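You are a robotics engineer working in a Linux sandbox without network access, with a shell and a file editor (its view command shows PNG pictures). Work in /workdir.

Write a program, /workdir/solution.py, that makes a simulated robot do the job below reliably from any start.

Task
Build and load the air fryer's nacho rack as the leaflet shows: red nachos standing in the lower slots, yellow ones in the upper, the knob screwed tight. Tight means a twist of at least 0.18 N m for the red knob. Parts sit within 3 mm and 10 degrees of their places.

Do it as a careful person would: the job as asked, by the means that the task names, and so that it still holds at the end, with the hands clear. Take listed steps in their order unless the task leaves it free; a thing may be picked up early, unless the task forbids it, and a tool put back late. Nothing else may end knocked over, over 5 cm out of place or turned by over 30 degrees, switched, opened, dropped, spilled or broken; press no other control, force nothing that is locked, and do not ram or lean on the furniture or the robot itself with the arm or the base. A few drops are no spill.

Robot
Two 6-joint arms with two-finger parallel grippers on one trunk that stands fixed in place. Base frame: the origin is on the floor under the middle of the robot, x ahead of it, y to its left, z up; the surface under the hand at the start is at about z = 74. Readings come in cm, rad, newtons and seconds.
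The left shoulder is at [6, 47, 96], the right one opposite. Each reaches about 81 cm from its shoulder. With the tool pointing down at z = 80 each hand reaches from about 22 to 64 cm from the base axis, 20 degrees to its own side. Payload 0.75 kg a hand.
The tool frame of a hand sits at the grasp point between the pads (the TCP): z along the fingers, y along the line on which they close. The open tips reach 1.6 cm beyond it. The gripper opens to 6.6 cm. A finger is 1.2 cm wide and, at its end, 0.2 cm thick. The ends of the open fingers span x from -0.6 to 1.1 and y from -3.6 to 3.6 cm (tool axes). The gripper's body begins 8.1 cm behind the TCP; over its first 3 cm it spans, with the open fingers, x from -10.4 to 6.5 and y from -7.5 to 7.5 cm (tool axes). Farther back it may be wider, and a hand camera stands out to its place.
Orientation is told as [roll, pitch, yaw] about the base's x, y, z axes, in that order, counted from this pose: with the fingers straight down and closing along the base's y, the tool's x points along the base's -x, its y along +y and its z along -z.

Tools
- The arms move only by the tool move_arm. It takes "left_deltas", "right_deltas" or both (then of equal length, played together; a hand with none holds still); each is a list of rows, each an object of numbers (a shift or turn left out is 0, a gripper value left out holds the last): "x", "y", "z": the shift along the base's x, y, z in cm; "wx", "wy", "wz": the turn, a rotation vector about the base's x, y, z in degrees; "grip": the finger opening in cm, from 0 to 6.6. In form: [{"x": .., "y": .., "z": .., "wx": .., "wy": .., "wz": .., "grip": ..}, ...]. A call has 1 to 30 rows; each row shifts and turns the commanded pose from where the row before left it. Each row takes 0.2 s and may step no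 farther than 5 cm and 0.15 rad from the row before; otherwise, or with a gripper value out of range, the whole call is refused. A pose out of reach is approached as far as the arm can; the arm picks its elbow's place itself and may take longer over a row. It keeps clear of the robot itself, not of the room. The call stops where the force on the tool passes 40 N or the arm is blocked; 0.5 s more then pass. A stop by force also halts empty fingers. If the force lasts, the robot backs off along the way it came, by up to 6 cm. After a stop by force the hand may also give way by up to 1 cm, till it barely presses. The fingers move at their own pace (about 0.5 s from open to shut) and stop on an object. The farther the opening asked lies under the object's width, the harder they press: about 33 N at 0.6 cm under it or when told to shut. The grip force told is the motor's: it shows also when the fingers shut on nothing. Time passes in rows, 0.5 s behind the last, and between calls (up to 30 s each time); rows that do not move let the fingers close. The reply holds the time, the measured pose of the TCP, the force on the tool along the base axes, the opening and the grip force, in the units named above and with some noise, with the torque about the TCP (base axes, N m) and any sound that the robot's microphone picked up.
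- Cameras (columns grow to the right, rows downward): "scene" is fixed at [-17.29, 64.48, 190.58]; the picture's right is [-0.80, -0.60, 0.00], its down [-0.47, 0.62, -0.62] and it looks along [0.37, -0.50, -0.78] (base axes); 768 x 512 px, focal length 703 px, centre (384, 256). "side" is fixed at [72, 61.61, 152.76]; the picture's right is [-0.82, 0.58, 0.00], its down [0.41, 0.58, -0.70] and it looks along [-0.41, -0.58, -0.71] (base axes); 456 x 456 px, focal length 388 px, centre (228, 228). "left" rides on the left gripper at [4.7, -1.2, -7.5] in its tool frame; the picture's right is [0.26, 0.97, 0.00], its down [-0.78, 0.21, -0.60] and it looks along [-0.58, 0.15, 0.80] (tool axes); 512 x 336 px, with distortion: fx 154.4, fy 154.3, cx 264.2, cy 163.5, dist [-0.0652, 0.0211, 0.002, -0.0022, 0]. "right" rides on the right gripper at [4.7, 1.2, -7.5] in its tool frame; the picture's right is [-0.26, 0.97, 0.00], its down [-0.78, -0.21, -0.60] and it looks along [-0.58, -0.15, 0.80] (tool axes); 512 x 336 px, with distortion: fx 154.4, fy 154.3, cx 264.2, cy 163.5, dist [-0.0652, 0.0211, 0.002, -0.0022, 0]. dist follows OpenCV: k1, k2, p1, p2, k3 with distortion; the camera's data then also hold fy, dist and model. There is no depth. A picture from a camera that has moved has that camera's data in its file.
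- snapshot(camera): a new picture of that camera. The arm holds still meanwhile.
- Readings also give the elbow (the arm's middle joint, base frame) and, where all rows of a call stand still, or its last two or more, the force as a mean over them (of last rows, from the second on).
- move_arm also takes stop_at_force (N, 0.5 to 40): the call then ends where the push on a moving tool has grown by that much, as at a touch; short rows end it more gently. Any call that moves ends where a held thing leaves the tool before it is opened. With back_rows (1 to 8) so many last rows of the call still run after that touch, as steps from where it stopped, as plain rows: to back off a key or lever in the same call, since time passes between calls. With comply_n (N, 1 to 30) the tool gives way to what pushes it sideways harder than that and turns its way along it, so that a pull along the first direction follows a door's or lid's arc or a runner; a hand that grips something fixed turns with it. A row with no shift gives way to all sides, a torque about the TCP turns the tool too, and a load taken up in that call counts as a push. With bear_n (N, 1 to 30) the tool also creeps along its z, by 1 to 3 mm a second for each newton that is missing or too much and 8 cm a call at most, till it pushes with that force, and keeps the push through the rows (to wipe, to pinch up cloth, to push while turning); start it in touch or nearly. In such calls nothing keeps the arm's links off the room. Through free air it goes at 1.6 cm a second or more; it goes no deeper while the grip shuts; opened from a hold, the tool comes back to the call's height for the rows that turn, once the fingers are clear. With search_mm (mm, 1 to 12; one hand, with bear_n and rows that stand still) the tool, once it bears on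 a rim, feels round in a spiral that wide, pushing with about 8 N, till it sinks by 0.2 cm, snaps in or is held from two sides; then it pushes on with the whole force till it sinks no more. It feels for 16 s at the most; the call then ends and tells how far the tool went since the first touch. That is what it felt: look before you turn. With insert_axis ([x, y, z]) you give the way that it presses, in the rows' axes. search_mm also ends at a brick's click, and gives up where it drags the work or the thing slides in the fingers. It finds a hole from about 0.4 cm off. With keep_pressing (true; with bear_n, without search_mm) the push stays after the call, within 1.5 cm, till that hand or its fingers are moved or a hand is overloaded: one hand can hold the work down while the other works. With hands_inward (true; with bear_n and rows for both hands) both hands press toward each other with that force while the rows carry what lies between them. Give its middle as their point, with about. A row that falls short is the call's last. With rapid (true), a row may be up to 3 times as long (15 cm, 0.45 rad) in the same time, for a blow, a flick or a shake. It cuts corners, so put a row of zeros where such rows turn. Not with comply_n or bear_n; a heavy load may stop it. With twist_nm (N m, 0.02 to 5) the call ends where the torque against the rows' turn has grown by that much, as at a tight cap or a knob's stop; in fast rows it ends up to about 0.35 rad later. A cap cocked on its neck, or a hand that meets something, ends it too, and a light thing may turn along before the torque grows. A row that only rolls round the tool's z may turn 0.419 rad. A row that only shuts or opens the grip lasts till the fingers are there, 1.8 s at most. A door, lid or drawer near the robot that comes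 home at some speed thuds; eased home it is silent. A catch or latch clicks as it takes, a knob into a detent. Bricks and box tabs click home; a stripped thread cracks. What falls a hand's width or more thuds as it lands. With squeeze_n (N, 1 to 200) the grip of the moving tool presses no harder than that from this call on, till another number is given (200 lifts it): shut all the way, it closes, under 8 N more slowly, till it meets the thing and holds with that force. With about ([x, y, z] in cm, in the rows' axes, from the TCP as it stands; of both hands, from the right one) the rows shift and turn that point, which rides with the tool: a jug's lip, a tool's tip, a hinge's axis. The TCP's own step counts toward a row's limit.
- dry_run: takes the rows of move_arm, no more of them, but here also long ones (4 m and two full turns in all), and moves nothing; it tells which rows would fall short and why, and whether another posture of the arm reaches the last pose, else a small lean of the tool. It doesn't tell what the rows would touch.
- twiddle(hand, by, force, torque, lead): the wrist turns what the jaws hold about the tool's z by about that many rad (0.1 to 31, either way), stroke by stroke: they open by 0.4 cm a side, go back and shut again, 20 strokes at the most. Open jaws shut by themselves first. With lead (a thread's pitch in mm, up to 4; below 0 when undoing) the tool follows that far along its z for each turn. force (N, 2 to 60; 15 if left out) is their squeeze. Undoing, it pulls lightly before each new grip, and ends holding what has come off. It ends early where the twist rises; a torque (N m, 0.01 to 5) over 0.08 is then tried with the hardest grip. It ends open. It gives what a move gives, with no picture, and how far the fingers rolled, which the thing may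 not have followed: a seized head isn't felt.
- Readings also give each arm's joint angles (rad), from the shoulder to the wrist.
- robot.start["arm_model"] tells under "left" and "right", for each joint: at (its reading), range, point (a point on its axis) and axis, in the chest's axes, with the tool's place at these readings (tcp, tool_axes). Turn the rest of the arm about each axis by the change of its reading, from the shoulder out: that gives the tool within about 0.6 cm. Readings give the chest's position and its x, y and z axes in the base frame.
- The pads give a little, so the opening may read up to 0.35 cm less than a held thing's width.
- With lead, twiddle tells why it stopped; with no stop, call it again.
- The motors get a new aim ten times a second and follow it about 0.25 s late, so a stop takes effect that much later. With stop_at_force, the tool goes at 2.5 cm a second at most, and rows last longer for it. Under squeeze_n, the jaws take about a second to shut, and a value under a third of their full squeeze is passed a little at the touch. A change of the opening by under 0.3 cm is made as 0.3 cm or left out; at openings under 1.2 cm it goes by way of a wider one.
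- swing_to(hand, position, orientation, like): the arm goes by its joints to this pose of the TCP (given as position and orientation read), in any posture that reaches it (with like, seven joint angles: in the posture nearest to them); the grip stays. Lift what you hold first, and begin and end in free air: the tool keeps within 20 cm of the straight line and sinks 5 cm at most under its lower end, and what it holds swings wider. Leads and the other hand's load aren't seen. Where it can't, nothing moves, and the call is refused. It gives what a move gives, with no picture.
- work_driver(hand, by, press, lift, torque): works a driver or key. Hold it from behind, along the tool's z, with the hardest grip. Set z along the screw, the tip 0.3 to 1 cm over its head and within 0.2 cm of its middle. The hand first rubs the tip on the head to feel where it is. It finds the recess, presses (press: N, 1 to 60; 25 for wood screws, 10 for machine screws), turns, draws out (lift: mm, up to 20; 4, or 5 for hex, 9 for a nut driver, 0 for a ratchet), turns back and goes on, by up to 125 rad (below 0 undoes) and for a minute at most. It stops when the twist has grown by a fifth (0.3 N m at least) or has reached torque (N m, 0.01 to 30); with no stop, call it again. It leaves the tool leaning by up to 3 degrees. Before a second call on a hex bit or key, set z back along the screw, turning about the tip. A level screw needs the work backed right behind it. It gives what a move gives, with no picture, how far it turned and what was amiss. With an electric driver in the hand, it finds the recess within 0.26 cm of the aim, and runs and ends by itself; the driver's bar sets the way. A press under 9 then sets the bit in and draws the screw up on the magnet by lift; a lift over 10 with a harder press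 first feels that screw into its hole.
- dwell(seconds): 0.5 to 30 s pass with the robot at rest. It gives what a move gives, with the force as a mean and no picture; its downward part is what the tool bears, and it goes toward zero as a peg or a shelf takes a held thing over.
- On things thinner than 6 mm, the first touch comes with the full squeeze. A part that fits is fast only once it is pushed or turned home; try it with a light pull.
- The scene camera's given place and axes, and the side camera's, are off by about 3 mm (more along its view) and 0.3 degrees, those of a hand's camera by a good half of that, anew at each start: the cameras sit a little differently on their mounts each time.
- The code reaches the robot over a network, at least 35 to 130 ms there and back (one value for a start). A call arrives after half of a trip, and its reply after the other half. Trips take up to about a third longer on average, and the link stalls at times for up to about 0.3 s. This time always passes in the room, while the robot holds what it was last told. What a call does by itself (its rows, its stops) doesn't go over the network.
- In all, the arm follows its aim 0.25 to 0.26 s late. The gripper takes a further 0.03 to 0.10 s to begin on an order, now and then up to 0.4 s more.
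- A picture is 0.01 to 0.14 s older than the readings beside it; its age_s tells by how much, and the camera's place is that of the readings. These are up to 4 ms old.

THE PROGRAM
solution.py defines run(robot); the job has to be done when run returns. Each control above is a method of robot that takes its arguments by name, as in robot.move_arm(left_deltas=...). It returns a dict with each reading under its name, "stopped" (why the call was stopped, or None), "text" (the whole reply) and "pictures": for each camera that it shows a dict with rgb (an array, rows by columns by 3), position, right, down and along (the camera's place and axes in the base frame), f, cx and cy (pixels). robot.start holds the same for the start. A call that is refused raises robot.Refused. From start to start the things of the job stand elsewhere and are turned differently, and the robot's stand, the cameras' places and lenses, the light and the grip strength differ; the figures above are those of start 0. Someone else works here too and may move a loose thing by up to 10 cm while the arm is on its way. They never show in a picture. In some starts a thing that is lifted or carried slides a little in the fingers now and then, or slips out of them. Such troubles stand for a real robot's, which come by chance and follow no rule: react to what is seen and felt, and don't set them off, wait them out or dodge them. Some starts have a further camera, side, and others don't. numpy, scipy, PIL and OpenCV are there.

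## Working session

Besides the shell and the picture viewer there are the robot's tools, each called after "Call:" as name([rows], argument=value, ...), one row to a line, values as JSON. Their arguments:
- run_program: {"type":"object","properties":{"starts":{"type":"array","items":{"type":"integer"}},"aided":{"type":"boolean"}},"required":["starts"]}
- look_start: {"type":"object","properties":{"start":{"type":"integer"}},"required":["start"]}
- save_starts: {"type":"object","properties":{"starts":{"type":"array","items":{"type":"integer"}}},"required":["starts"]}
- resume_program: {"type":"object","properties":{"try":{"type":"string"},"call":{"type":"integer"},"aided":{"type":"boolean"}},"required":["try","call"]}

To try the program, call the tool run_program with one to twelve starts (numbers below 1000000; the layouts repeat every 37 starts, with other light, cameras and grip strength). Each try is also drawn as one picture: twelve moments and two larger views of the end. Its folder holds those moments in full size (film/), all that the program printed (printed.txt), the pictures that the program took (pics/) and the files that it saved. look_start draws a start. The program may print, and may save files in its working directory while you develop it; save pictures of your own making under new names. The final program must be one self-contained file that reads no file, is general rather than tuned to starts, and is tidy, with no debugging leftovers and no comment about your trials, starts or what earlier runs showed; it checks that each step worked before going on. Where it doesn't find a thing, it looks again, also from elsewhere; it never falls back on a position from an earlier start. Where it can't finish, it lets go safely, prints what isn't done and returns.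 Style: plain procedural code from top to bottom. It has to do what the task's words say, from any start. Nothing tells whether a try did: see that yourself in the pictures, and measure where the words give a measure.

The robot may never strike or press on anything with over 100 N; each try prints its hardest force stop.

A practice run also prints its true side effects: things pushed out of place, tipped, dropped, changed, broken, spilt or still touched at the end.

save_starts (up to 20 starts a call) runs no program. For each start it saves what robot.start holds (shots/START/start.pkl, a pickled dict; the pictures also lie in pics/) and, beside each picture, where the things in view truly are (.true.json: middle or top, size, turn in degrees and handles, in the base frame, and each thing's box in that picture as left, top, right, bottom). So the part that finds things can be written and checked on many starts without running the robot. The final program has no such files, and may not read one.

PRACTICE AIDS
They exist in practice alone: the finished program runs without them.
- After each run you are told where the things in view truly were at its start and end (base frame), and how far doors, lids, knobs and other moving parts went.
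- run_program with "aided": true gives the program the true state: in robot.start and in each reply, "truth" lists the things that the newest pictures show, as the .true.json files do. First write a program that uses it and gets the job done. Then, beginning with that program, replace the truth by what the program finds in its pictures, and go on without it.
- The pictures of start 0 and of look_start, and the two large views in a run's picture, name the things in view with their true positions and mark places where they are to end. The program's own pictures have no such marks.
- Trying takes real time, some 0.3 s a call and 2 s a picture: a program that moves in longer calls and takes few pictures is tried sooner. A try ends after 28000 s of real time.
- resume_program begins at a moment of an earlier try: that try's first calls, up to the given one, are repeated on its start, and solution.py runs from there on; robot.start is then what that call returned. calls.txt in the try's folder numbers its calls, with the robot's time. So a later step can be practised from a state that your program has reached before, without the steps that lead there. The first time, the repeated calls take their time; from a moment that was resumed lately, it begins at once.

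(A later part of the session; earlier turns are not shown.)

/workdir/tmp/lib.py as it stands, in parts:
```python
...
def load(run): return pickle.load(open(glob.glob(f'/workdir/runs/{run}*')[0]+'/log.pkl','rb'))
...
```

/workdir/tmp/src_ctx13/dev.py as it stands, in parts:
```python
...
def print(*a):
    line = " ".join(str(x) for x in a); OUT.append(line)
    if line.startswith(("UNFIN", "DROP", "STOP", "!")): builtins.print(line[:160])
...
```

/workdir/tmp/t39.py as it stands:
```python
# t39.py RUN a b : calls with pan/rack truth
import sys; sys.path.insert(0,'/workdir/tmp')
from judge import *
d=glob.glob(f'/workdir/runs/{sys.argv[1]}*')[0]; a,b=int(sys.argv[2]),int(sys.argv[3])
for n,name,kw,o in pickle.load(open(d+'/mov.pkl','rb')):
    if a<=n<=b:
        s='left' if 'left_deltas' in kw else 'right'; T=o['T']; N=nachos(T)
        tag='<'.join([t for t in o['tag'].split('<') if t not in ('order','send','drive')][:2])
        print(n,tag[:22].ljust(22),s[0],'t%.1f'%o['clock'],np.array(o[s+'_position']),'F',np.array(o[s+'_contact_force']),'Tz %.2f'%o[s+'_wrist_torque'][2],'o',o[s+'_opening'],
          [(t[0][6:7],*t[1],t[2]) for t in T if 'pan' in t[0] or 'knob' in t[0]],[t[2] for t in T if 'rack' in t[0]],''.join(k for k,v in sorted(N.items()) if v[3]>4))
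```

View /workdir/tmp/a.png

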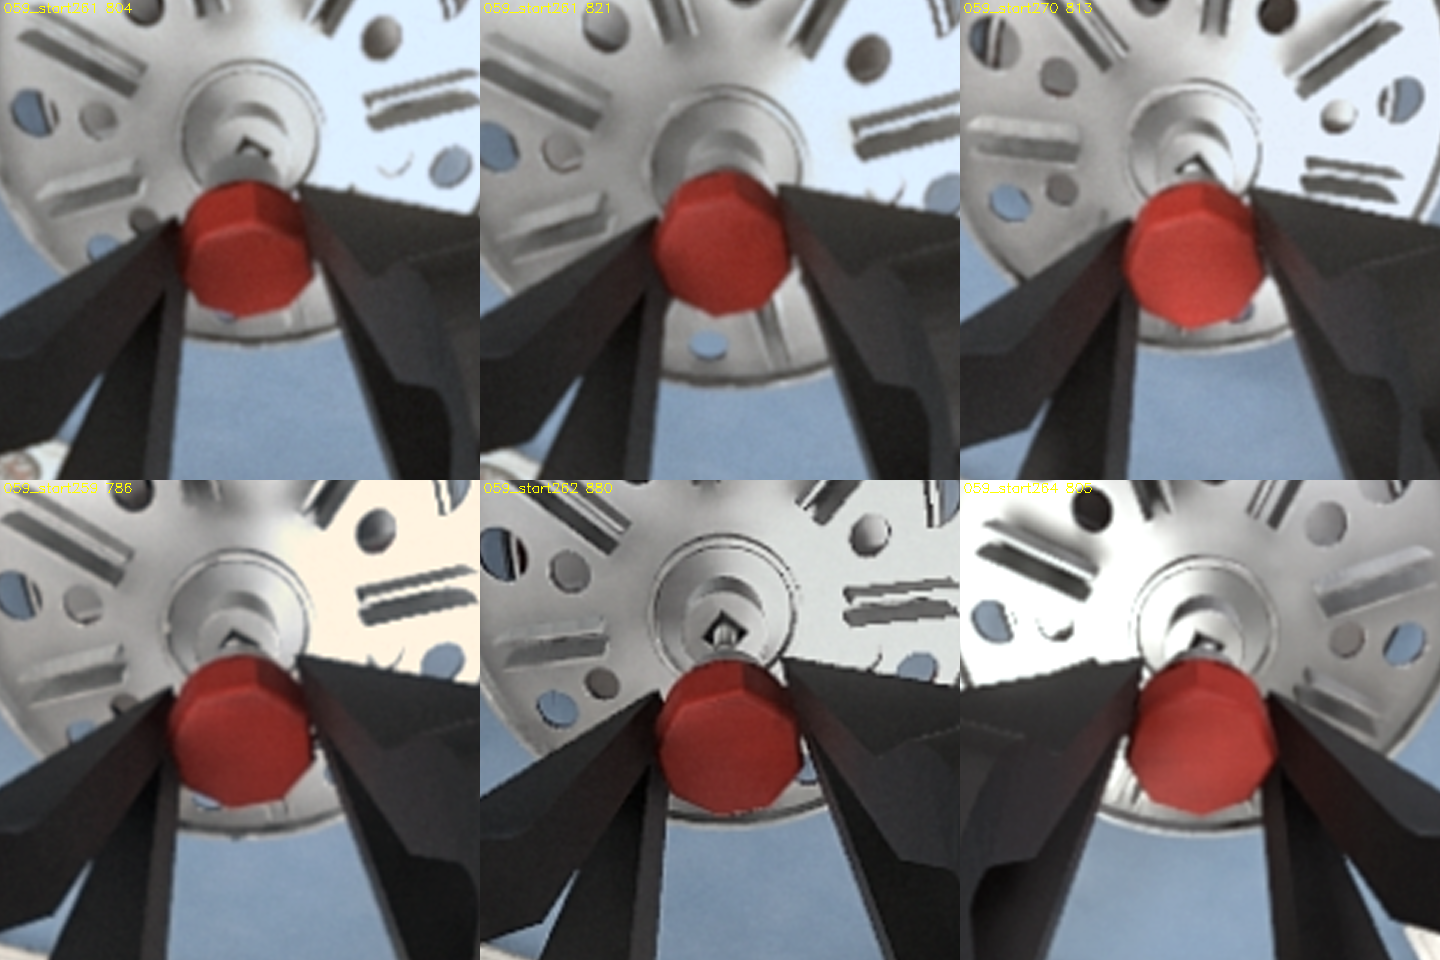

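```bash
cd /workdir && awk '/^knob (right|left)/{f=1} f{print; n++} n>70{exit}' runs/059_start270/out.txt | cut -c1-200 | grep -v "  lower"; python3 tmp/t39.py 059_start270 815 900 | cut -c1-190
```

```text
knob right inf
  refit knob [60.84 -9.9  74.    0.    0.    0.01] 0.81 22
  refit knob [60.86 -9.89 74.   -0.   -0.   21.23] 0.93 25
carry knob right 24.2 [ 60.51 -10.1   76.72  -0.   -24.    31.23] [ 49.78 -17.87  76.71  -0.   -24.    31.23]
  refit knob [60.81 -9.93 74.02 -0.   -0.   22.68] 0.84 38
  took 2.69 [-0.2 -0.1 -0.8 -0.5  0.4  0.1]
  refit knob [ 50.33 -17.99  76.47   0.11  -0.16  23.39] 0.88 22
  in hand [ 0.09 -0.16  0.06 -0.13  0.6   1.21]
posture 797 [(1, 55), (3, 64), (80, 21), (77, 13), (81, 23), (79, 19), (79, 16), (80, 18), (80, 14), (81, 13), (81, 15), (77, 13), (75, 15), (78, 17), (80, 14), (79, 15), (81, 17), (79, 22), (179, 19)
  refit rack [33.91 -2.74 80.7  -0.26  0.17  0.68] 0.82 258
  refit knob [ 50.45 -17.4   74.    -0.     0.     0.48] 0.73 19
  refit knob [ 50.45 -17.41  74.    -0.    -0.    22.85] 0.88 23
knob right 0.7
  refit knob [ 50.39 -17.48  74.01  -0.    -0.    26.07] 0.7 33
  took 2.65 [ 2.2  0.7 -0.6 -0.2 -0.4  0.2]
  refit knob [33.77 -3.   85.58  1.29  0.5  69.56] 0.86 24
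  in hand [ 0.08 -0.1   0.05  0.62  0.   -1.35]
knob rests [ 1.3 -0.3  0.6 -0.1 -0.3 -0.1]
stroke 825 q5 2.54 [ 33.87  -2.69  83.3    0.     0.   -88.  ] over seat 0.5 moved 0.23 tilt 1.0 -0.04 2.65 True
stroke 834 q5 2.55 [33.97 -2.77 83.19  0.    0.    1.14] over seat 0.39 moved 0.06 tilt 0.6 0.09 2.65 True
stroke 843 q5 2.55 [33.93 -2.76 83.07  0.    0.   91.18] over seat 0.27 moved 0.11 tilt 0.3 0.06 2.58 True
stroke 852 q5 2.55 [  33.87   -2.78   82.97    0.      0.   -178.89] over seat 0.17 moved 0.14 tilt 0.7 0.07 2.55 True
stroke 861 q5 2.54 [ 33.84  -2.83  82.85   0.     0.   -88.03] over seat 0.05 moved 0.02 tilt 1.4 0.09 2.45 True
stroke 870 q5 2.54 [33.83 -2.82 82.8   0.    0.    1.36] over seat -0.16 moved 0.03 tilt 1.7 0.04 2.38 True
STOPPED 879 stopped in row 19 (right hand): the torque grew by the amount asked; t
tighten [ 0.06  0.01 -0.03  0.02 -0.03 -0.01 -0.07 -0.03  0.11  0.17  0.31  0.41] friction 0.07
The knob bears a twist of 0.30 N m.
stroke 892 q5 0.96 [  33.14   -2.87   82.8     0.      0.   -177.63] over seat -1.53 moved 0.7 tilt 3.0 0.09 2.18 False
  refit rack [33.37 -3.1  80.67 -0.35  0.23 -3.17] 0.86 268
  refit knob [ 33.41  -3.06  82.78  -0.     0.12 176.3 ] 0.81 26
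knob over seat 0.005487938110212198
done: knob
MARK 6 898 t 1223.8
nacho 898 left yellow stand 1 -> 3 lean 0 cost 3.4
  refit stand [ 45.99  34.58  73.79   0.01  -0.03 -10.22] 0.94 133
  nacho [ 0.04 -0.06 -0.   -0.54  0.04  0.3 ] 0.65 30
815 lower<set_knob         r t1066.0 [33.86 -3.65 87.05] F [1.4 2.6 4.3] Tz -0.02 o 2.65 [('d', 33.4, -3.2, 79.1, -91.0)] [-90.0, -90.0] 
816 lower<set_knob         r t1067.0 [33.86 -3.79 86.49] F [-4.3 -7.   1.4] Tz 0.00 o 2.65 [('d', 33.4, -3.2, 79.1, -91.0)] [-90.0, -90.0] 
817 lower<set_knob         r t1067.8 [33.78 -3.63 86.6 ] F [ -7.9 -13.9  -0.3] Tz 0.06 o 2.65 [('d', 33.4, -3.2, 79.1, -91.0)] [-90.0, -90.0] 
818 lower<sink             r t1068.6 [33.98 -3.69 86.27] F [1.2 3.5 2.9] Tz -0.02 o 2.65 [('d', 33.4, -3.2, 79.1, -91.0)] [-90.0, -90.0] 
819 lower<sink             r t1069.4 [33.89 -3.67 86.15] F [0.3 1.3 3.4] Tz -0.03 o 2.65 [('d', 33.4, -3.2, 79.1, -91.0)] [-90.0, -90.0] 
820 lower<sink             r t1070.2 [33.89 -3.71 86.05] F [3.6 2.6 4.5] Tz -0.06 o 2.65 [('d', 33.4, -3.2, 79.1, -91.0)] [-90.0, -90.0] 
821 lower<sink             r t1071.0 [33.98 -3.71 85.91] F [-0.7 -3.2  5.3] Tz -0.04 o 2.65 [('d', 33.4, -3.2, 79.1, -91.0)] [-90.0, -90.0] 
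822 squeeze<turn_knob      r t1071.8 [33.98 -3.71 85.9 ] F [ 0.3 -3.3  6.3] Tz -0.04 o 2.65 [('d', 33.4, -3.2, 79.1, -91.0)] [-90.0, -90.0] 
823 bear<turn_knob         r t1072.6 [34.   -3.72 85.92] F [-2.5 -3.3 16.9] Tz -0.05 o 2.65 [('d', 33.4, -3.2, 79.1, -91.0)] [-90.0, -90.0] 
824 roll<turn_knob         r t1074.0 [34.02 -3.72 85.91] F [-0.2  1.2 17.6] Tz -0.04 o 2.65 [('d', 33.4, -3.2, 79.1, -91.0)] [-90.0, -90.0] 
825 roll<turn_knob         r t1082.6 [33.95 -3.94 85.81] F [ 2.2  4.4 21.4] Tz 0.04 o 2.65 [('d', 33.4, -3.2, 79.1, -91.0)] [-90.0, -90.0] 
826 bear<ease_off          r t1083.4 [33.91 -3.92 85.8 ] F [-3.5 -3.8 -4.2] Tz 0.10 o 2.65 [('d', 33.4, -3.2, 79.1, -91.0)] [-90.0, -90.0] 
827 squeeze<turn_knob      r t1084.7 [33.9  -3.93 85.81] F [-3.3 -5.1 -5.8] Tz 0.01 o 2.72 [('d', 33.4, -3.2, 79.1, -91.0)] [-90.0, -90.0] 
828 open_to<turn_knob      r t1085.7 [33.9  -3.93 85.77] F [ 6.9 10.1  0.8] Tz -0.02 o 3.84 [('d', 33.4, -3.2, 79.1, -91.0)] [-90.0, -90.0] 
829 roll<turn_knob         r t1089.5 [33.97 -4.01 85.67] F [-0.4  0.  -2.5] Tz 0.03 o 3.84 [('d', 33.4, -3.2, 79.1, -91.0)] [-90.0, -90.0] 
830 squeeze<shut_on        r t1092.7 [33.94 -3.86 85.68] F [ 6.  12.   0.7] Tz -0.03 o 2.75 [('d', 33.4, -3.2, 79.1, -91.0)] [-90.0, -90.0] 
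831 squeeze<turn_knob      r t1094.0 [33.94 -3.86 85.69] F [1.2 4.  0.4] Tz 0.03 o 2.65 [('d', 33.4, -3.2, 79.1, -91.0)] [-90.0, -90.0] 
832 bear<turn_knob         r t1094.8 [33.98 -3.84 85.68] F [ 3.6  9.2 19.5] Tz -0.06 o 2.65 [('d', 33.4, -3.2, 79.1, -91.0)] [-90.0, -90.0] 
833 roll<turn_knob         r t1096.2 [33.98 -3.84 85.68] F [-4.3 -6.4 14.6] Tz 0.09 o 2.65 [('d', 33.4, -3.2, 79.1, -91.0)] [-90.0, -90.0] 
834 roll<turn_knob         r t1102.8 [33.95 -3.79 85.57] F [-5.4 -6.8 13.9] Tz 0.04 o 2.65 [('d', 33.4, -3.2, 79.1, -91.0)] [-90.0, -90.0] 
835 bear<ease_off          r t1103.7 [33.92 -3.77 85.55] F [-3.3 -3.4  0. ] Tz 0.02 o 2.65 [('d', 33.4, -3.2, 79.1, -91.0)] [-90.0, -90.0] 
836 squeeze<turn_knob      r t1105.0 [33.92 -3.77 85.55] F [-2.8 -2.5 -1.1] Tz 0.07 o 2.72 [('d', 33.4, -3.2, 79.1, -91.0)] [-90.0, -90.0] 
837 open_to<turn_knob      r t1106.2 [33.95 -3.84 85.57] F [-2.5 -4.2 -2.5] Tz 0.00 o 3.81 [('d', 33.4, -3.2, 79.1, -91.0)] [-90.0, -90.0] 
838 roll<turn_knob         r t1110.0 [34.   -3.88 85.37] F [ 1.8  3.1 -2.3] Tz -0.03 o 3.81 [('d', 33.4, -3.2, 79.1, -91.0)] [-90.0, -90.0] 
839 squeeze<shut_on        r t1111.6 [34.   -3.83 85.39] F [ 1.4  3.8 -0.2] Tz -0.01 o 2.75 [('d', 33.4, -3.2, 79.1, -91.0)] [-90.0, -90.0] 
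840 squeeze<turn_knob      r t1112.9 [33.97 -3.88 85.32] F [ 1.1  2.7 -0.1] Tz -0.05 o 2.58 [('d', 33.3, -3.3, 79.1, -91.0)] [-90.0, -90.0] 
841 bear<turn_knob         r t1113.7 [34.02 -3.89 85.33] F [ 3.6  7.5 20.4] Tz 0.02 o 2.58 [('d', 33.3, -3.3, 79.1, -91.0)] [-90.0, -90.0] 
842 roll<turn_knob         r t1115.0 [34.01 -3.9  85.33] F [-4.2 -7.6 16.8] Tz 0.06 o 2.58 [('d', 33.3, -3.3, 79.1, -91.0)] [-90.0, -90.0] 
843 roll<turn_knob         r t1121.7 [33.93 -3.83 85.27] F [-3.3 -5.3 15. ] Tz 0.07 o 2.58 [('d', 33.3, -3.3, 79.1, -91.0)] [-90.0, -90.0] 
844 bear<ease_off          r t1122.5 [33.9  -3.82 85.24] F [-2.1 -5.2 -0.8] Tz 0.09 o 2.58 [('d', 33.3, -3.3, 79.1, -91.0)] [-90.0, -90.0] 
845 squeeze<turn_knob      r t1123.8 [33.86 -3.85 85.26] F [-4.4 -7.5 -0.8] Tz -0.02 o 2.58 [('d', 33.3, -3.4, 79.1, -91.0)] [-90.0, -90.0] 
846 open_to<turn_knob      r t1124.8 [33.86 -3.86 85.27] F [ 2.1  3.7 -1.3] Tz -0.05 o 3.88 [('d', 33.3, -3.4, 79.1, -91.0)] [-90.0, -90.0] 
847 roll<turn_knob         r t1128.5 [33.95 -3.9  85.15] F [ 0.6  2.  -2.1] Tz 0.00 o 3.88 [('d', 33.3, -3.4, 79.1, -91.0)] [-90.0, -90.0] 
848 squeeze<shut_on        r t1130.3 [33.95 -3.94 85.16] F [ 1.7  4.3 -0.1] Tz 0.03 o 2.55 [('d', 33.3, -3.4, 79.1, -91.0)] [-90.0, -90.0] 
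849 squeeze<turn_knob      r t1131.7 [33.95 -3.94 85.16] F [2.4 4.6 0.3] Tz 0.01 o 2.55 [('d', 33.3, -3.4, 79.1, -91.0)] [-90.0, -90.0] 
850 bear<turn_knob         r t1132.5 [33.98 -3.96 85.18] F [ 4.5  6.8 21.2] Tz 0.02 o 2.55 [('d', 33.3, -3.4, 79.1, -91.0)] [-90.0, -90.0] 
851 roll<turn_knob         r t1133.8 [33.99 -3.97 85.18] F [-5.2 -6.9 16. ] Tz 0.07 o 2.55 [('d', 33.3, -3.4, 79.1, -91.0)] [-90.0, -90.0] 
852 roll<turn_knob         r t1140.7 [33.89 -3.88 85.06] F [-4.3 -5.7 14.5] Tz 0.06 o 2.55 [('d', 33.3, -3.4, 79.1, -91.0)] [-90.0, -90.0] 
853 bear<ease_off          r t1141.4 [33.86 -3.87 85.04] F [-2.3 -1.7  1.4] Tz 0.10 o 2.55 [('d', 33.3, -3.4, 79.1, -91.0)] [-90.0, -90.0] 
854 squeeze<turn_knob      r t1142.8 [33.86 -3.89 85.08] F [-6.4 -8.4  0.7] Tz 0.10 o 2.55 [('d', 33.3, -3.4, 79.1, -91.0)] [-90.0, -90.0] 
855 open_to<turn_knob      r t1143.7 [33.9  -3.91 85.08] F [ 2.8  6.3 -0.8] Tz -0.02 o 3.88 [('d', 33.3, -3.4, 79.1, -91.0)] [-90.0, -90.0] 
856 roll<turn_knob         r t1147.5 [33.88 -4.   84.81] F [-1.8 -3.6 -3.1] Tz 0.07 o 3.88 [('d', 33.3, -3.4, 79.1, -91.0)] [-90.0, -90.0] 
857 squeeze<shut_on        r t1149.5 [33.85 -3.97 84.84] F [-3.9 -6.6 -1.2] Tz -0.01 o 2.48 [('d', 33.3, -3.4, 79.1, -91.0)] [-90.0, -90.0] 
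858 squeeze<turn_knob      r t1150.8 [33.85 -3.97 84.84] F [0.9 3.2 0.3] Tz -0.03 o 2.48 [('d', 33.3, -3.4, 79.1, -91.0)] [-90.0, -90.0] 
859 bear<turn_knob         r t1151.6 [33.89 -3.99 84.85] F [ 3.7  7.4 22. ] Tz -0.01 o 2.48 [('d', 33.3, -3.4, 79.1, -91.0)] [-90.0, -90.0] 
860 roll<turn_knob         r t1153.0 [33.89 -3.98 84.85] F [-5.4 -8.2 15.9] Tz 0.09 o 2.48 [('d', 33.3, -3.4, 79.1, -91.0)] [-90.0, -90.0] 
861 roll<turn_knob         r t1159.6 [33.87 -3.98 84.72] F [-1.4 -0.7 14. ] Tz 0.07 o 2.45 [('d', 33.3, -3.4, 79.1, -91.0)] [-90.0, -90.0] 
862 bear<ease_off          r t1160.4 [33.84 -3.96 84.69] F [-1.9 -0.1  0.2] Tz -0.03 o 2.45 [('d', 33.3, -3.4, 79.1, -91.0)] [-90.0, -90.0] 
863 squeeze<turn_knob      r t1161.7 [33.84 -3.96 84.69] F [-2.5 -1.4  0. ] Tz 0.02 o 2.48 [('d', 33.3, -3.4, 79.1, -91.0)] [-90.0, -90.0] 
864 open_to<turn_knob      r t1162.7 [33.88 -4.03 84.71] F [-1.2 -1.8 -2.5] Tz -0.01 o 3.88 [('d', 33.3, -3.4, 79.1, -91.0)] [-90.0, -90.0] 
865 roll<turn_knob         r t1166.5 [33.85 -4.04 84.58] F [ 2.1  4.5 -2. ] Tz 0.04 o 3.88 [('d', 33.3, -3.4, 79.1, -91.0)] [-90.0, -90.0] 
866 squeeze<shut_on        r t1168.3 [33.85 -3.99 84.59] F [ 4.   5.7 -0.4] Tz 0.00 o 2.48 [('d', 33.3, -3.4, 79.1, -91.0)] [-90.0, -90.0] 
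867 squeeze<turn_knob      r t1169.6 [33.85 -3.99 84.59] F [ 2.9  6.3 -0.9] Tz -0.02 o 2.41 [('d', 33.3, -3.4, 79.1, -91.0)] [-90.0, -90.0] 
868 bear<turn_knob         r t1170.4 [33.88 -3.99 84.6 ] F [ 6.5 10.  18.7] Tz 0.06 o 2.41 [('d', 33.3, -3.4, 79.1, -91.0)] [-90.0, -90.0] 
869 roll<turn_knob         r t1171.8 [33.88 -3.99 84.59] F [-0.4  0.5 18. ] Tz 0.04 o 2.41 [('d', 33.3, -3.4, 79.1, -91.0)] [-90.0, -90.0] 
870 roll<turn_knob         r t1178.4 [33.86 -3.97 84.38] F [-3.4 -5.4 13.9] Tz 0.05 o 2.38 [('d', 33.3, -3.4, 79.1, -91.0)] [-90.0, -90.0] 
871 bear<ease_off          r t1179.2 [33.83 -3.95 84.35] F [-2.2 -0.2 -0.2] Tz 0.02 o 2.38 [('d', 33.3, -3.4, 79.1, -91.0)] [-90.0, -90.0] 
872 squeeze<turn_knob      r t1180.5 [33.82 -3.96 84.36] F [-2.2 -1.6  0.5] Tz 0.00 o 2.41 [('d', 33.3, -3.4, 79.1, -91.0)] [-90.0, -90.0] 
873 open_to<turn_knob      r t1181.5 [33.85 -4.08 84.39] F [-1.9 -3.1 -3.1] Tz -0.01 o 3.84 [('d', 33.3, -3.4, 79.1, -91.0)] [-90.0, -90.0] 
874 roll<turn_knob         r t1185.3 [33.87 -4.06 84.14] F [-1.6 -0.7 -3.8] Tz 0.03 o 3.84 [('d', 33.3, -3.4, 79.1, -91.0)] [-90.0, -90.0] 
875 squeeze<shut_on        r t1187.1 [33.85 -4.03 84.18] F [1.4 4.1 0. ] Tz -0.01 o 2.41 [('d', 33.3, -3.4, 79.1, -91.0)] [-90.0, -90.0] 
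876 squeeze<turn_knob      r t1188.4 [33.85 -4.02 84.18] F [4.  7.  0.8] Tz -0.05 o 2.35 [('d', 33.3, -3.4, 79.1, -91.0)] [-90.0, -90.0] 
877 bear<turn_knob         r t1189.2 [33.9  -4.   84.18] F [ 4.4  8.6 21.4] Tz 0.05 o 2.35 [('d', 33.3, -3.4, 79.1, -91.0)] [-90.0, -90.0] 
878 roll<turn_knob         r t1190.6 [33.89 -4.   84.18] F [ 0.1 -0.2 18.4] Tz 0.09 o 2.35 [('d', 33.3, -3.4, 79.1, -91.0)] [-91.0, -90.0] 
879 roll<turn_knob         r t1197.5 [33.48 -4.09 83.4 ] F [2.7 5.2 2.7] Tz -0.15 o 2.35 [('d', 33.3, -3.4, 79.1, -91.0)] [-96.0, -90.0] 
880 bear<tighten           r t1198.3 [33.51 -4.11 83.43] F [ 0.   2.  21.7] Tz -0.19 o 2.35 [('d', 33.3, -3.4, 79.1, -91.0)] [-95.0, -90.0] 
881 roll<tighten           r t1199.7 [33.52 -4.11 83.41] F [ -6.6 -10.7  17.3] Tz 0.12 o 2.35 [('d', 33.3, -3.4, 79.1, -91.0)] [-96.0, -90.0] 
882 roll<tighten           r t1201.1 [33.51 -4.1  83.38] F [-0.8  0.5 19.4] Tz 0.08 o 2.35 [('d', 33.3, -3.4, 79.1, -91.0)] [-96.0, -90.0] 
883 roll<tighten           r t1202.7 [33.5  -4.09 83.35] F [ 0.3  0.  20.5] Tz 0.04 o 2.35 [('d', 33.3, -3.4, 79.1, -91.0)] [-97.0, -90.0] 
884 roll<tighten           r t1204.1 [33.48 -4.07 83.31] F [ 0.   0.6 20.1] Tz 0.10 o 2.31 [('d', 33.3, -3.4, 79.1, -91.0)] [-98.0, -90.0] 
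885 roll<tighten           r t1205.5 [33.47 -4.06 83.26] F [-0.3  0.3 18.2] Tz 0.04 o 2.31 [('d', 33.3, -3.4, 79.1, -91.0)] [-98.0, -90.0] 
886 roll<tighten           r t1207.1 [33.46 -4.08 83.21] F [ 0.1  0.5 19.2] Tz 0.06 o 2.31 [('d', 33.3, -3.4, 79.1, -91.0)] [-98.0, -90.0] 
887 roll<tighten           r t1208.5 [33.32 -4.06 82.92] F [-0.4  1.6 16.3] Tz 0.01 o 2.24 [('d', 33.3, -3.4, 79.1, -91.0)] [-98.0, -90.0] 
888 roll<tighten           r t1209.9 [33.3  -4.01 82.84] F [ 3.8  6.  18.5] Tz 0.04 o 2.24 [('d', 33.3, -3.4, 79.1, -91.0)] [-98.0, -90.0] 
889 roll<tighten           r t1211.3 [33.28 -4.   82.82] F [ 2.   4.7 17.6] Tz 0.18 o 2.21 [('d', 33.3, -3.4, 79.1, -91.0)] [-98.0, -90.0] 
890 roll<tighten           r t1212.7 [33.26 -3.99 82.82] F [ 2.5  5.3 17.4] Tz 0.23 o 2.21 [('d', 33.3, -3.4, 79.1, -91.0)] [-99.0, -90.0] 
891 roll<tighten           r t1214.1 [33.25 -3.98 82.81] F [ 2.2  4.5 17. ] Tz 0.38 o 2.21 [('d', 33.3, -3.4, 79.1, -91.0)] [-99.0, -90.0] 
892 roll<tighten           r t1216.0 [33.19 -3.99 82.82] F [ 2.4  5.9 18.5] Tz 0.48 o 2.18 [('d', 33.3, -3.4, 79.1, -91.0)] [-99.0, -90.0] 
893 bear<ease_off          r t1216.8 [33.17 -3.98 82.8 ] F [3.8 5.5 3.6] Tz -0.07 o 2.18 [('d', 33.3, -3.4, 79.1, -91.0)] [-98.0, -90.0] 
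894 squeeze<turn_knob      r t1217.6 [33.17 -3.98 82.81] F [-2.9 -2.7  0. ] Tz -0.08 o 2.21 [('d', 33.3, -3.4, 79.1, -91.0)] [-98.0, -90.0] 
895 open_to<let_go         r t1218.6 [33.63 -4.17 82.81] F [ 4.1  4.9 -0.1] Tz 0.06 o 3.6 [('d', 32.8, -3.5, 79.1, -92.0)] [-95.0, -91.0] r4r7
896 glide<let_go           r t1220.0 [33.51 -4.15 86.52] F [-1.6 -1.1 -6.3] Tz 0.02 o 3.81 [('d', 32.8, -3.5, 79.1, -92.0)] [-94.0, -91.0] r4r7
897 glide<travel           r t1223.8 [33.71 -3.66 95.62] F [ 1.7  1.5 -5.4] Tz -0.01 o 3.81 [('d', 32.8, -3.5, 79.1, -92.0)] [-94.0, -91.0] r4r7
899 open_to<take_nacho     l t1224.9 [34.61 41.65 99.19] F [ 4.  -2.   2.9] Tz 0.00 o 2.35 [('d', 32.8, -3.5, 79.1, -92.0)] [-94.0, -91.0] r4r7
900 glide<travel           r t1229.1 [ 34.63 -42.7   98.19] F [10.6  2.5  1.4] Tz -0.01 o 3.81 [('d', 32.8, -3.5, 79.1, -92.0)] [-94.0, -91.0] r4r7
```

```bash
cd /workdir && python3 tmp/t39.py 059_start264 462 480 | cut -c1-190; grep -B8 -A8 "STOPPED" runs/059_start264/out.txt | cut -c1-170
```

```text
462 glide<travel           r t620.7 [ 35.23 -41.22  98.68] F [12.5  3.7  0.7] Tz -0.02 o 2.95 [('d', 33.7, 3.6, 79.1, -79.0)] [-80.0, -82.0] 
463 glide<travel           l t626.0 [53.5  40.53 81.7 ] F [ 2.8 -0.6  5.3] Tz -0.04 o 2.3 [('d', 33.7, 3.6, 79.1, -79.0)] [-80.0, -82.0] 
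465 lower<grip_in_slot     l t627.4 [53.45 40.6  81.18] F [3.7 0.2 5.1] Tz 0.07 o 2.3 [('d', 33.7, 3.6, 79.1, -79.0)] [-80.0, -82.0] 
466 lower<grip_in_slot     l t628.4 [53.39 40.66 80.59] F [-4.3  0.2  3. ] Tz 0.02 o 2.3 [('d', 33.7, 3.6, 79.1, -79.0)] [-80.0, -82.0] 
467 lower<grip_in_slot     l t629.2 [53.3  40.81 80.09] F [-11.8   2.    3.6] Tz 0.07 o 2.3 [('d', 33.7, 3.6, 79.1, -79.0)] [-80.0, -82.0] 
468 lower<grip_in_slot     l t630.1 [53.51 40.54 79.69] F [2.6 0.  4.9] Tz -0.08 o 2.3 [('d', 33.7, 3.6, 79.1, -79.0)] [-80.0, -82.0] 
469 lower<grip_in_slot     l t630.9 [53.41 40.71 79.1 ] F [-2.  -0.1  2.9] Tz 0.06 o 2.3 [('d', 33.7, 3.6, 79.1, -79.0)] [-80.0, -82.0] 
470 lower<grip_in_slot     l t631.8 [53.39 40.62 78.93] F [ 2.3 -1.   4.4] Tz -0.04 o 2.3 [('d', 33.7, 3.6, 79.1, -79.0)] [-80.0, -82.0] 
471 lower<grip_in_slot     l t632.6 [53.31 40.74 78.72] F [-12.9   1.5   3.9] Tz 0.05 o 2.3 [('d', 33.7, 3.6, 79.1, -79.0)] [-80.0, -82.0] 
472 lower<grip_in_slot     l t633.5 [53.35 40.7  78.71] F [-13.5   2.5   3.3] Tz 0.04 o 2.3 [('d', 33.7, 3.6, 79.1, -79.0)] [-80.0, -82.0] 
473 squeeze<shut_on        l t635.3 [53.54 40.68 78.66] F [ 6.6 -0.1  0.1] Tz -0.02 o 0.24 [('d', 33.7, 3.6, 79.1, -79.0)] [-80.0, -82.0] 
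474 squeeze<shut_on        l t636.4 [53.55 40.69 78.65] F [ 5.7 -0.6  2. ] Tz 0.00 o 0.17 [('d', 33.7, 3.6, 79.1, -79.0)] [-80.0, -82.0] 
475 glide<take_nacho       l t637.6 [53.23 40.71 80.57] F [-0.3  0.2 -7.4] Tz 0.00 o 0.17 [('d', 33.7, 3.6, 79.1, -79.0)] [-80.0, -82.0] 
476 glide<travel           l t644.2 [38.56 17.43 90.99] F [-10.    9.3  -1.1] Tz 0.03 o 0.17 [('d', 33.7, 3.6, 79.1, -79.0)] [-80.0, -82.0] 
477 glide<travel           l t647.7 [33.22  8.91 82.9 ] F [ 0.5 -2.7  5. ] Tz -0.01 o 0.17 [('d', 33.7, 3.6, 79.1, -79.0)] [-80.0, -82.0] 
479 lower<set_nacho        l t648.7 [33.14  8.94 82.42] F [0.  1.  4.4] Tz 0.08 o 0.17 [('d', 33.7, 3.6, 79.1, -79.0)] [-80.0, -82.0] 
480 lower<set_nacho        l t649.5 [32.87  8.56 81.97] F [ 2.  -2.9  3.8] Tz 0.04 o 0.17 [('d', 33.7, 3.6, 79.1, -79.0)] [-80.0, -82.0] 
  lower 465 0.5 [ 0.5 -0.7 23.9  0.1 -0.1 -0.2] [3.7 0.2 5.1] 2.3
  lower 466 0.5 [-0.1 -0.1 18.  -0.1 -0.1  0.1] [-4.3  0.2  3. ] 2.3
  lower 467 0.5 [-1.   1.4 13.   0.3  0.4 -0.4] [-11.8   2.    3.6] 2.3
  lower 468 0.5 [ 1.1 -1.3  9.  -0.4 -0.3  0.2] [2.6 0.  4.9] 2.3
  lower 469 0.5 [ 0.1  0.4  3.1  0.2 -0.1  0.1] [-2.  -0.1  2.9] 2.3
  lower 470 0.31 [-0.1 -0.5  1.4 -0.1 -0.1 -0. ] [ 2.3 -1.   4.4] 2.3
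  lower 471 0.14 [-0.9  0.7 -0.7 -0.1  0.1 -0. ] [-12.9   1.5   3.9] 2.3
  lower 472 -0.07 [-0.5  0.3 -0.8 -0.1  0.1 -0. ] [-13.5   2.5   3.3] 2.3
STOPPED 473 stopped in row 1 (left hand): the force on the tool passed its limit a
  took 0.17 [ 1.5  0.2 -1.4  0.5 -0.  -0.1]
  refit rack [33.64  3.36 75.17  0.   -0.05  9.6 ] 0.96 104
  nacho [ 0.13 -0.09 -0.    0.   -0.03  0.01] 0.48 13
  lower 479 0.5 [ 1.7  2.2 34.3  0.2  0.1  0.3] [0.  1.  4.4] 0.17
  lower 480 0.5 [-1.  -1.6 29.8 -0.1 -0.2 -0.3] [ 2.  -2.9  3.8] 0.17
  lower 481 0.5 [-0.8 -0.5 25.2 -0.2 -0.1  0. ] [ 2.2 -2.6  5. ] 0.17
  lower 482 0.5 [ 0.3  1.1 19.5  0.1  0.2  0.2] [-3.6  3.6  4.2] 0.17
  lower 483 0.5 [-0.4 -0.6 14.4 -0.1 -0.2 -0.2] [ 1.5 -1.4  4.7] 0.17
--
stroke 864 q5 2.54 [  33.69    3.5    83.03    0.      0.   -157.01] over seat -0.4 moved 0.27 tilt 1.6 0.03 2.52 True
stroke 873 q5 2.55 [ 33.63   3.58  83.03   0.     0.   -67.28] over seat -0.6 moved 0.22 tilt 2.1 0.04 2.5 False
  refit knob [ 33.75   3.48  83.13  -0.02  -0.1  -66.87] 0.9 43
  lower 883 0.6 [-0.1 -0.2  3.9 -0.2 -0.2 -0.1] [ 2.1 -3.2  5. ] 4.63
  lower 884 0.39 [-0.9  0.2 -0.9  0.2  0.2 -0. ] [-7.6 11.5  2.3] 4.63
  took 2.69 [-1.  -0.6 -1.   0.   0.1 -0. ]
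stroke 889 q5 2.55 [33.79  3.57 83.03  0.    0.   21.59] over seat -0.05 moved 0.26 tilt 0.2 0.0 2.64 True
stroke 898 q5 2.55 [ 33.75   3.62  83.03   0.     0.   111.77] over seat -0.19 moved 0.03 tilt 0.4 0.1 2.64 True
STOPPED 907 stopped in row 19 (left hand): the torque grew by the amount asked; th
tighten [0.   0.22 0.35 0.38] friction 0.09
The knob bears a twist of 0.32 N m.
stroke 912 q5 0.61 [ 33.75   3.58  83.03   0.     0.   -47.45] over seat -0.29 moved 0.33 tilt 0.3 0.1 2.54 False
  refit rack [33.73  3.53 80.92 -0.63  0.31 10.63] 0.82 254
  refit knob [ 33.72   3.6   83.     0.02  -0.08 -47.11] 0.78 25
knob over seat -0.018689279382948953
done: knob
MARK 6 918 t 1337.0
```

```bash
cd /workdir && cat > tmp/t47.py <<'EOF'
# t47.py RUN : hand height over the seat at each knob stroke (start, end), opening
import sys; sys.path.insert(0,'/workdir/tmp')
from judge import *
for d in sorted(glob.glob(f'/workdir/runs/{sys.argv[1]}*')):
    M=pickle.load(open(d+'/mov.pkl','rb')); z0=None; out=[]
    for i,(n,name,kw,o) in enumerate(M):
        if 'twist_nm' in kw:
            s='left' if 'left_deltas' in kw else 'right'
            a,b=M[i-1][3][s+'_position'][2],o[s+'_position'][2]
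            z0=z0 or a
            out.append('%.2f>%.2f(%.2f)'%(a-z0,b-z0,o[s+'_opening']))
    print(d[-3:],' '.join(out))
EOF
python3 tmp/t47.py 059; sed -n 1,60p tmp/judge.py; for s in 265 273 276 269; do python3 tmp/judge.py 059_start$s | cut -c1-260; done
```

```text
259 0.00>-0.30(2.65) -0.05>-0.24(2.65) -0.23>-0.89(2.50) -0.70>-0.78(2.55) -1.08>-1.28(2.42) -0.58>-0.68(2.65) -0.92>-1.05(2.55) -0.97>-1.14(2.52) -0.65>-0.89(2.68)
261 
262 0.00>-0.16(2.61) 0.02>-0.15(2.64) 0.19>0.05(2.64) -0.65>-0.79(2.55) -0.49>-0.83(2.55) -0.57>-0.70(2.64) -0.81>-0.96(2.55) -1.28>-1.43(2.41) -1.33>-1.50(2.41)
264 0.00>-0.74(2.40) -0.49>-0.73(2.45) -0.43>-0.54(2.57) -0.42>-0.55(2.57) -0.56>-0.74(2.52) -0.66>-0.85(2.50) -0.27>-0.41(2.64) -0.44>-0.57(2.64) -0.81>-0.87(2.54)
265 0.00>-0.04(2.65) 0.11>0.01(2.65) 0.22>0.04(2.65) 0.25>0.07(2.65) 0.35>0.26(2.60) -0.91>-1.02(2.55) -1.01>-1.15(2.52) -1.09>-1.27(2.50) -0.61>-0.70(2.65)
269 0.00>-0.05(2.65) 0.07>-0.09(2.65) -0.35>-0.48(2.61) 0.04>-0.13(2.65) 0.13>-0.06(2.65) -0.53>-0.65(2.65) -0.59>-0.68(2.65) -0.59>-0.73(2.65) -1.07>-1.11(2.54)
270 0.00>-0.10(2.65) -0.23>-0.34(2.65) -0.58>-0.64(2.58) -0.73>-0.85(2.55) -1.06>-1.19(2.45) -1.32>-1.53(2.38) -1.73>-2.51(2.35)
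272 0.00>-0.07(2.68) 0.10>-0.04(2.66) -0.15>-0.34(2.66) -0.75>-0.97(2.50) -0.40>-0.52(2.69) -0.54>-0.66(2.68) -0.84>-0.98(2.57) -0.47>-0.56(2.66) -0.86>-0.94(2.66)
273 0.00>-0.04(2.65) 0.70>0.61(2.57) 1.27>0.98(2.57) -0.20>-0.28(2.65) -0.02>-0.14(2.61) 0.04>-0.11(2.65) -0.04>-0.25(2.65) -0.68>-0.77(2.65) -0.90>-0.94(2.57)
275 0.00>-0.09(2.65) 0.18>0.03(2.64) -0.27>-0.58(2.57) -0.53>-0.65(2.55) -0.53>-0.66(2.58) -0.39>-0.48(2.64) -0.33>-0.45(2.64) -0.48>-0.62(2.64) -0.74>-0.95(2.57)
276 0.00>-0.09(2.66) -0.09>-0.19(2.64) -0.28>-0.42(2.64) -0.39>-0.47(2.64) -0.42>-0.58(2.66) -0.62>-0.69(2.64) -0.86>-0.93(2.57) -0.61>-0.74(2.64) -0.59>-0.67(2.64)
277 0.00>-0.03(2.65) -0.21>-0.27(2.65) -0.26>-0.34(2.65) -0.38>-0.48(2.65) -0.54>-0.62(2.62) -0.53>-0.63(2.65) -0.49>-0.61(2.65) -0.14>-0.29(2.65) -0.80>-0.81(2.65)
# judge.py RUN : last known true offsets (radial, lateral, z, tilt) of the nachos in each tier, per-call flips
import sys,pickle,glob,numpy as np
np.set_printoptions(precision=2,suppress=True,linewidth=170)
def stream(d):
    M=pickle.load(open(d+'/mov.pkl','rb')); L=pickle.load(open(d+'/log.pkl','rb')); S=[]
    for n,name,kw,o in M:
        if 'T' in o: S.append((n,o['tag'],o['T']))
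    for e in L:
        T=e['truth']; T=T['things'] if isinstance(T,dict) else T
        S.append((e['n'],'SNAP<'+e['tag'],[(t['name'],t['centre'],t['yaw'],t['tilt']) for t in T or []]))
    return sorted(S,key=lambda s:s[0])
def nachos(T):
    pan=[t for t in T if 'pan' in t[0]]; out={}
    if not pan: return out
    p=pan[0]
    for name,c,yaw,tilt in T:
        if 'nacho' not in name or np.hypot(c[0]-p[1][0],c[1]-p[1][1])>9: continue
        z=77.7 if c[2]<80.5 else 83.4
        R=[t for t in T if 'rack' in t[0] and abs(t[1][2]-(z-1.6))<.3 and np.hypot(t[1][0]-p[1][0],t[1][1]-p[1][1])<1]
        if not R: continue
        d=np.subtract(c,R[0][1]); a=np.degrees(np.arctan2(d[1],d[0])); k=int(round((a-p[2])/45))%8
        out[('r' if z<80 else 'y')+str(k)]=(np.hypot(*d[:2])-5.3,np.radians((a-R[0][2]+22.5)%45-22.5)*5.3,c[2]-z,tilt)
    return out
if __name__=='__main__':
  for d in sorted(glob.glob(f'/workdir/runs/{sys.argv[1]}*')):
    S=stream(d); K=pickle.load(open(d+'/marks.pkl','rb')); m4=K['4'][0] if '4' in K else 0; state={}; ev=[(v[0],'|'+k+'|') for k,v in K.items() if k in '567']
    for n,tag,T in S:
        N=nachos(T); ch=[]
        for k,v in N.items():
            if k[0]=='r' and n>m4 and k in state and (state[k][3]>4)!=(v[3]>4): ch.append(('+' if v[3]>4 else '-')+k)
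            state[k]=v
        if ch: ev.append((n,f"\n      {n} {''.join(ch)} "+tag.replace('order<','').replace('send<','').replace('drive<','')[:70]))
    bad={k:np.round(v,2).tolist() for k,v in state.items() if np.linalg.norm(v[:3])>0.26 or v[3]>4}
    print(d[-8:],len(state),'worst %.2f'%max([np.linalg.norm(v[:3]) for v in state.values()]+[0]),bad,' '.join(e[1] for e in sorted(ev)))
start265 14 worst 2.80 {'r7': [-0.03, -0.33, 0.0, 10.0], 'y7': [-0.04, 0.08, 2.8, 0.0]} |5| |6| 
      1137 +r7 squeeze<shut_on<grip_in_slot<take_nacho<move_nacho<fill_tier |7|
start273 12 worst 0.26 {'r7': [0.09, -0.25, 0.0, 8.0]} |5| |6| 
      1189 +r7 squeeze<shut_on<grip_in_slot<take_nacho<move_nacho<fill_tier |7|
start276 12 worst 0.25 {'r6': [-0.07, 0.24, 0.0, 9.0]} |5| |6| 
      1149 +r6 squeeze<shut_on<grip_in_slot<take_nacho<move_nacho<fill_tier |7|
start269 12 worst 0.33 {'r4': [-0.07, -0.32, 0.0, 9.0], 'r6': [0.03, -0.33, 0.0, 9.0]} |5| 
      964 +r4+r6 lower<sink<set_knob<screw_knob |6| |7|
```

```bash
cd /workdir && for d in runs/059_* runs/056_*; do echo $d $(grep -c "^nacho.* yellow rack" $d/out.txt) $(grep -c "^nacho.* red rack" $d/out.txt) $(grep "^nacho.* yellow " $d/out.txt | awk '{printf "%s%s:%s>%s/%s ", substr($3,1,1), substr($5,1,1), $6, $8, $10}'); done
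```

```text
runs/059_start259 0 0 ls:1>3/0 ls:4>2/0 ls:5>4/0 ls:7>1/0 rs:0>5/0 rs:2>6/0 rs:3>7/0 rs:6>0/2
runs/059_start261 0 0
runs/059_start262 1 1 ls:1>3/0 ls:4>2/0 ls:5>4/0 rr:3>5/0 ls:7>3/0 rs:0>6/0 rs:2>7/0 rs:3>0/2 rs:6>1/8
runs/059_start264 1 0 rs:0>5/0 rs:2>6/0 rs:3>4/0 lr:5>7/0 rs:6>5/0 ls:1>2/0 ls:5>3/0 ls:7>0/0 ls:4>1/0
runs/059_start265 2 2 rs:0>5/6 rs:2>6/8 lr:5>3/0 rs:3>5/6 lr:5>4/0 rs:6>5/6 ls:1>2/0 ls:4>1/0 ls:5>0/8 ls:7>7/10
runs/059_start269 0 0 ls:1>2/0 ls:4>3/0 ls:5>1/0 ls:7>4/0 rs:0>5/0 rs:2>6/0 rs:3>7/0 rs:6>0/8
runs/059_start270 0 0 ls:1>3/0 ls:4>2/0 ls:5>4/0 ls:7>1/0 rs:0>5/0 rs:2>6/0 rs:3>0/0 rs:6>7/0
runs/059_start272 2 1 rs:0>5/6 rs:2>6/14 rs:3>4/16 lr:5>3/0 lr:5>3/0 rs:6>5/6 ls:1>2/0 ls:4>1/0 ls:5>0/6 ls:7>7/10
runs/059_start273 2 2 rs:0>3/8 rs:2>4/8 lr:3>1/0 rs:3>3/8 lr:3>2/0 rs:6>3/8 ls:1>0/0 ls:4>7/0 ls:5>6/8 ls:7>5/10
runs/059_start275 2 2 rs:0>5/18 rs:2>6/18 lr:5>3/0 rs:3>5/18 lr:5>4/0 rs:6>5/18 ls:4>2/0 ls:5>1/0 ls:1>7/10 ls:7>0/10
runs/059_start276 2 2 ls:1>3/2 ls:4>2/4 rr:3>1/0 ls:5>3/0 rr:3>5/0 ls:7>3/2 rs:0>6/0 rs:2>0/0 rs:3>4/0 rs:6>7/0
runs/059_start277 0 0 ls:1>3/0 ls:4>2/0 ls:5>4/0 ls:7>1/0 rs:0>5/0 rs:2>6/0 rs:3>0/0 rs:6>7/0
runs/056_start222 0 0 ls:1>3/0 ls:4>2/0 ls:5>4/0 ls:7>1/0 rs:0>5/0 rs:2>6/0 rs:3>7/0 rs:6>0/4
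runs/056_start226 0 0 ls:1>7/0 ls:4>3/0 ls:5>6/0 ls:7>2/0 rs:0>5/0 rs:2>4/0 rs:3>0/6 rs:6>1/10
runs/056_start229 0 0 ls:1>3/0 ls:4>2/0 ls:5>4/0 ls:7>1/0 rs:0>5/0 rs:2>6/0 rs:3>7/0 rs:6>0/6
runs/056_start231 1 0 rs:0>5/0 rs:2>6/0 rs:3>4/0 lr:5>3/0 rs:6>5/0 ls:1>2/0 ls:4>1/0 ls:5>0/8 ls:7>7/12
runs/056_start234 1 1 ls:1>3/0 ls:4>2/4 ls:5>4/8 rr:3>5/0 ls:7>3/0 rs:0>6/0 rs:2>0/0 rs:3>1/2 rs:6>7/0
runs/056_start237 1 0 ls:1>3/0 ls:4>2/0 ls:5>4/0 rr:3>5/0 ls:7>3/0 rs:0>6/0 rs:2>7/0 rs:3>0/4 rs:6>1/8
runs/056_start238 2 2 rs:0>5/16 rs:2>6/22 rs:3>6/20 lr:5>3/0 rs:6>5/18 lr:5>4/0 rs:2>5/18 ls:4>2/0 ls:1>1/0 ls:5>7/12 ls:7>0/12
runs/056_start241 1 1 rs:0>5/0 rs:2>6/0 rs:3>4/8 lr:5>7/0 rs:6>5/0 ls:1>3/0 ls:4>2/0 ls:5>0/0 ls:7>1/0
runs/056_start245 0 0 ls:1>3/0 ls:4>2/0 ls:5>4/0 ls:7>5/0 rs:0>6/0 rs:2>7/0 rs:3>0/4 rs:6>1/10
runs/056_start249 1 1 ls:1>3/0 ls:4>2/0 ls:5>4/0 rr:3>5/0 ls:7>3/0 rs:0>6/0 rs:2>7/0 rs:3>0/6 rs:6>1/10
runs/056_start252 1 0 rs:0>5/0 rs:2>6/0 rs:3>4/4 lr:5>7/0 rs:6>5/0 ls:1>3/0 ls:4>2/0 ls:5>0/0 ls:7>1/0
runs/056_start255 1 0 ls:1>3/0 ls:4>2/0 ls:5>4/0 rr:3>5/0 ls:7>3/0 rs:0>6/0 rs:2>0/0 rs:3>7/0 rs:6>1/8
```

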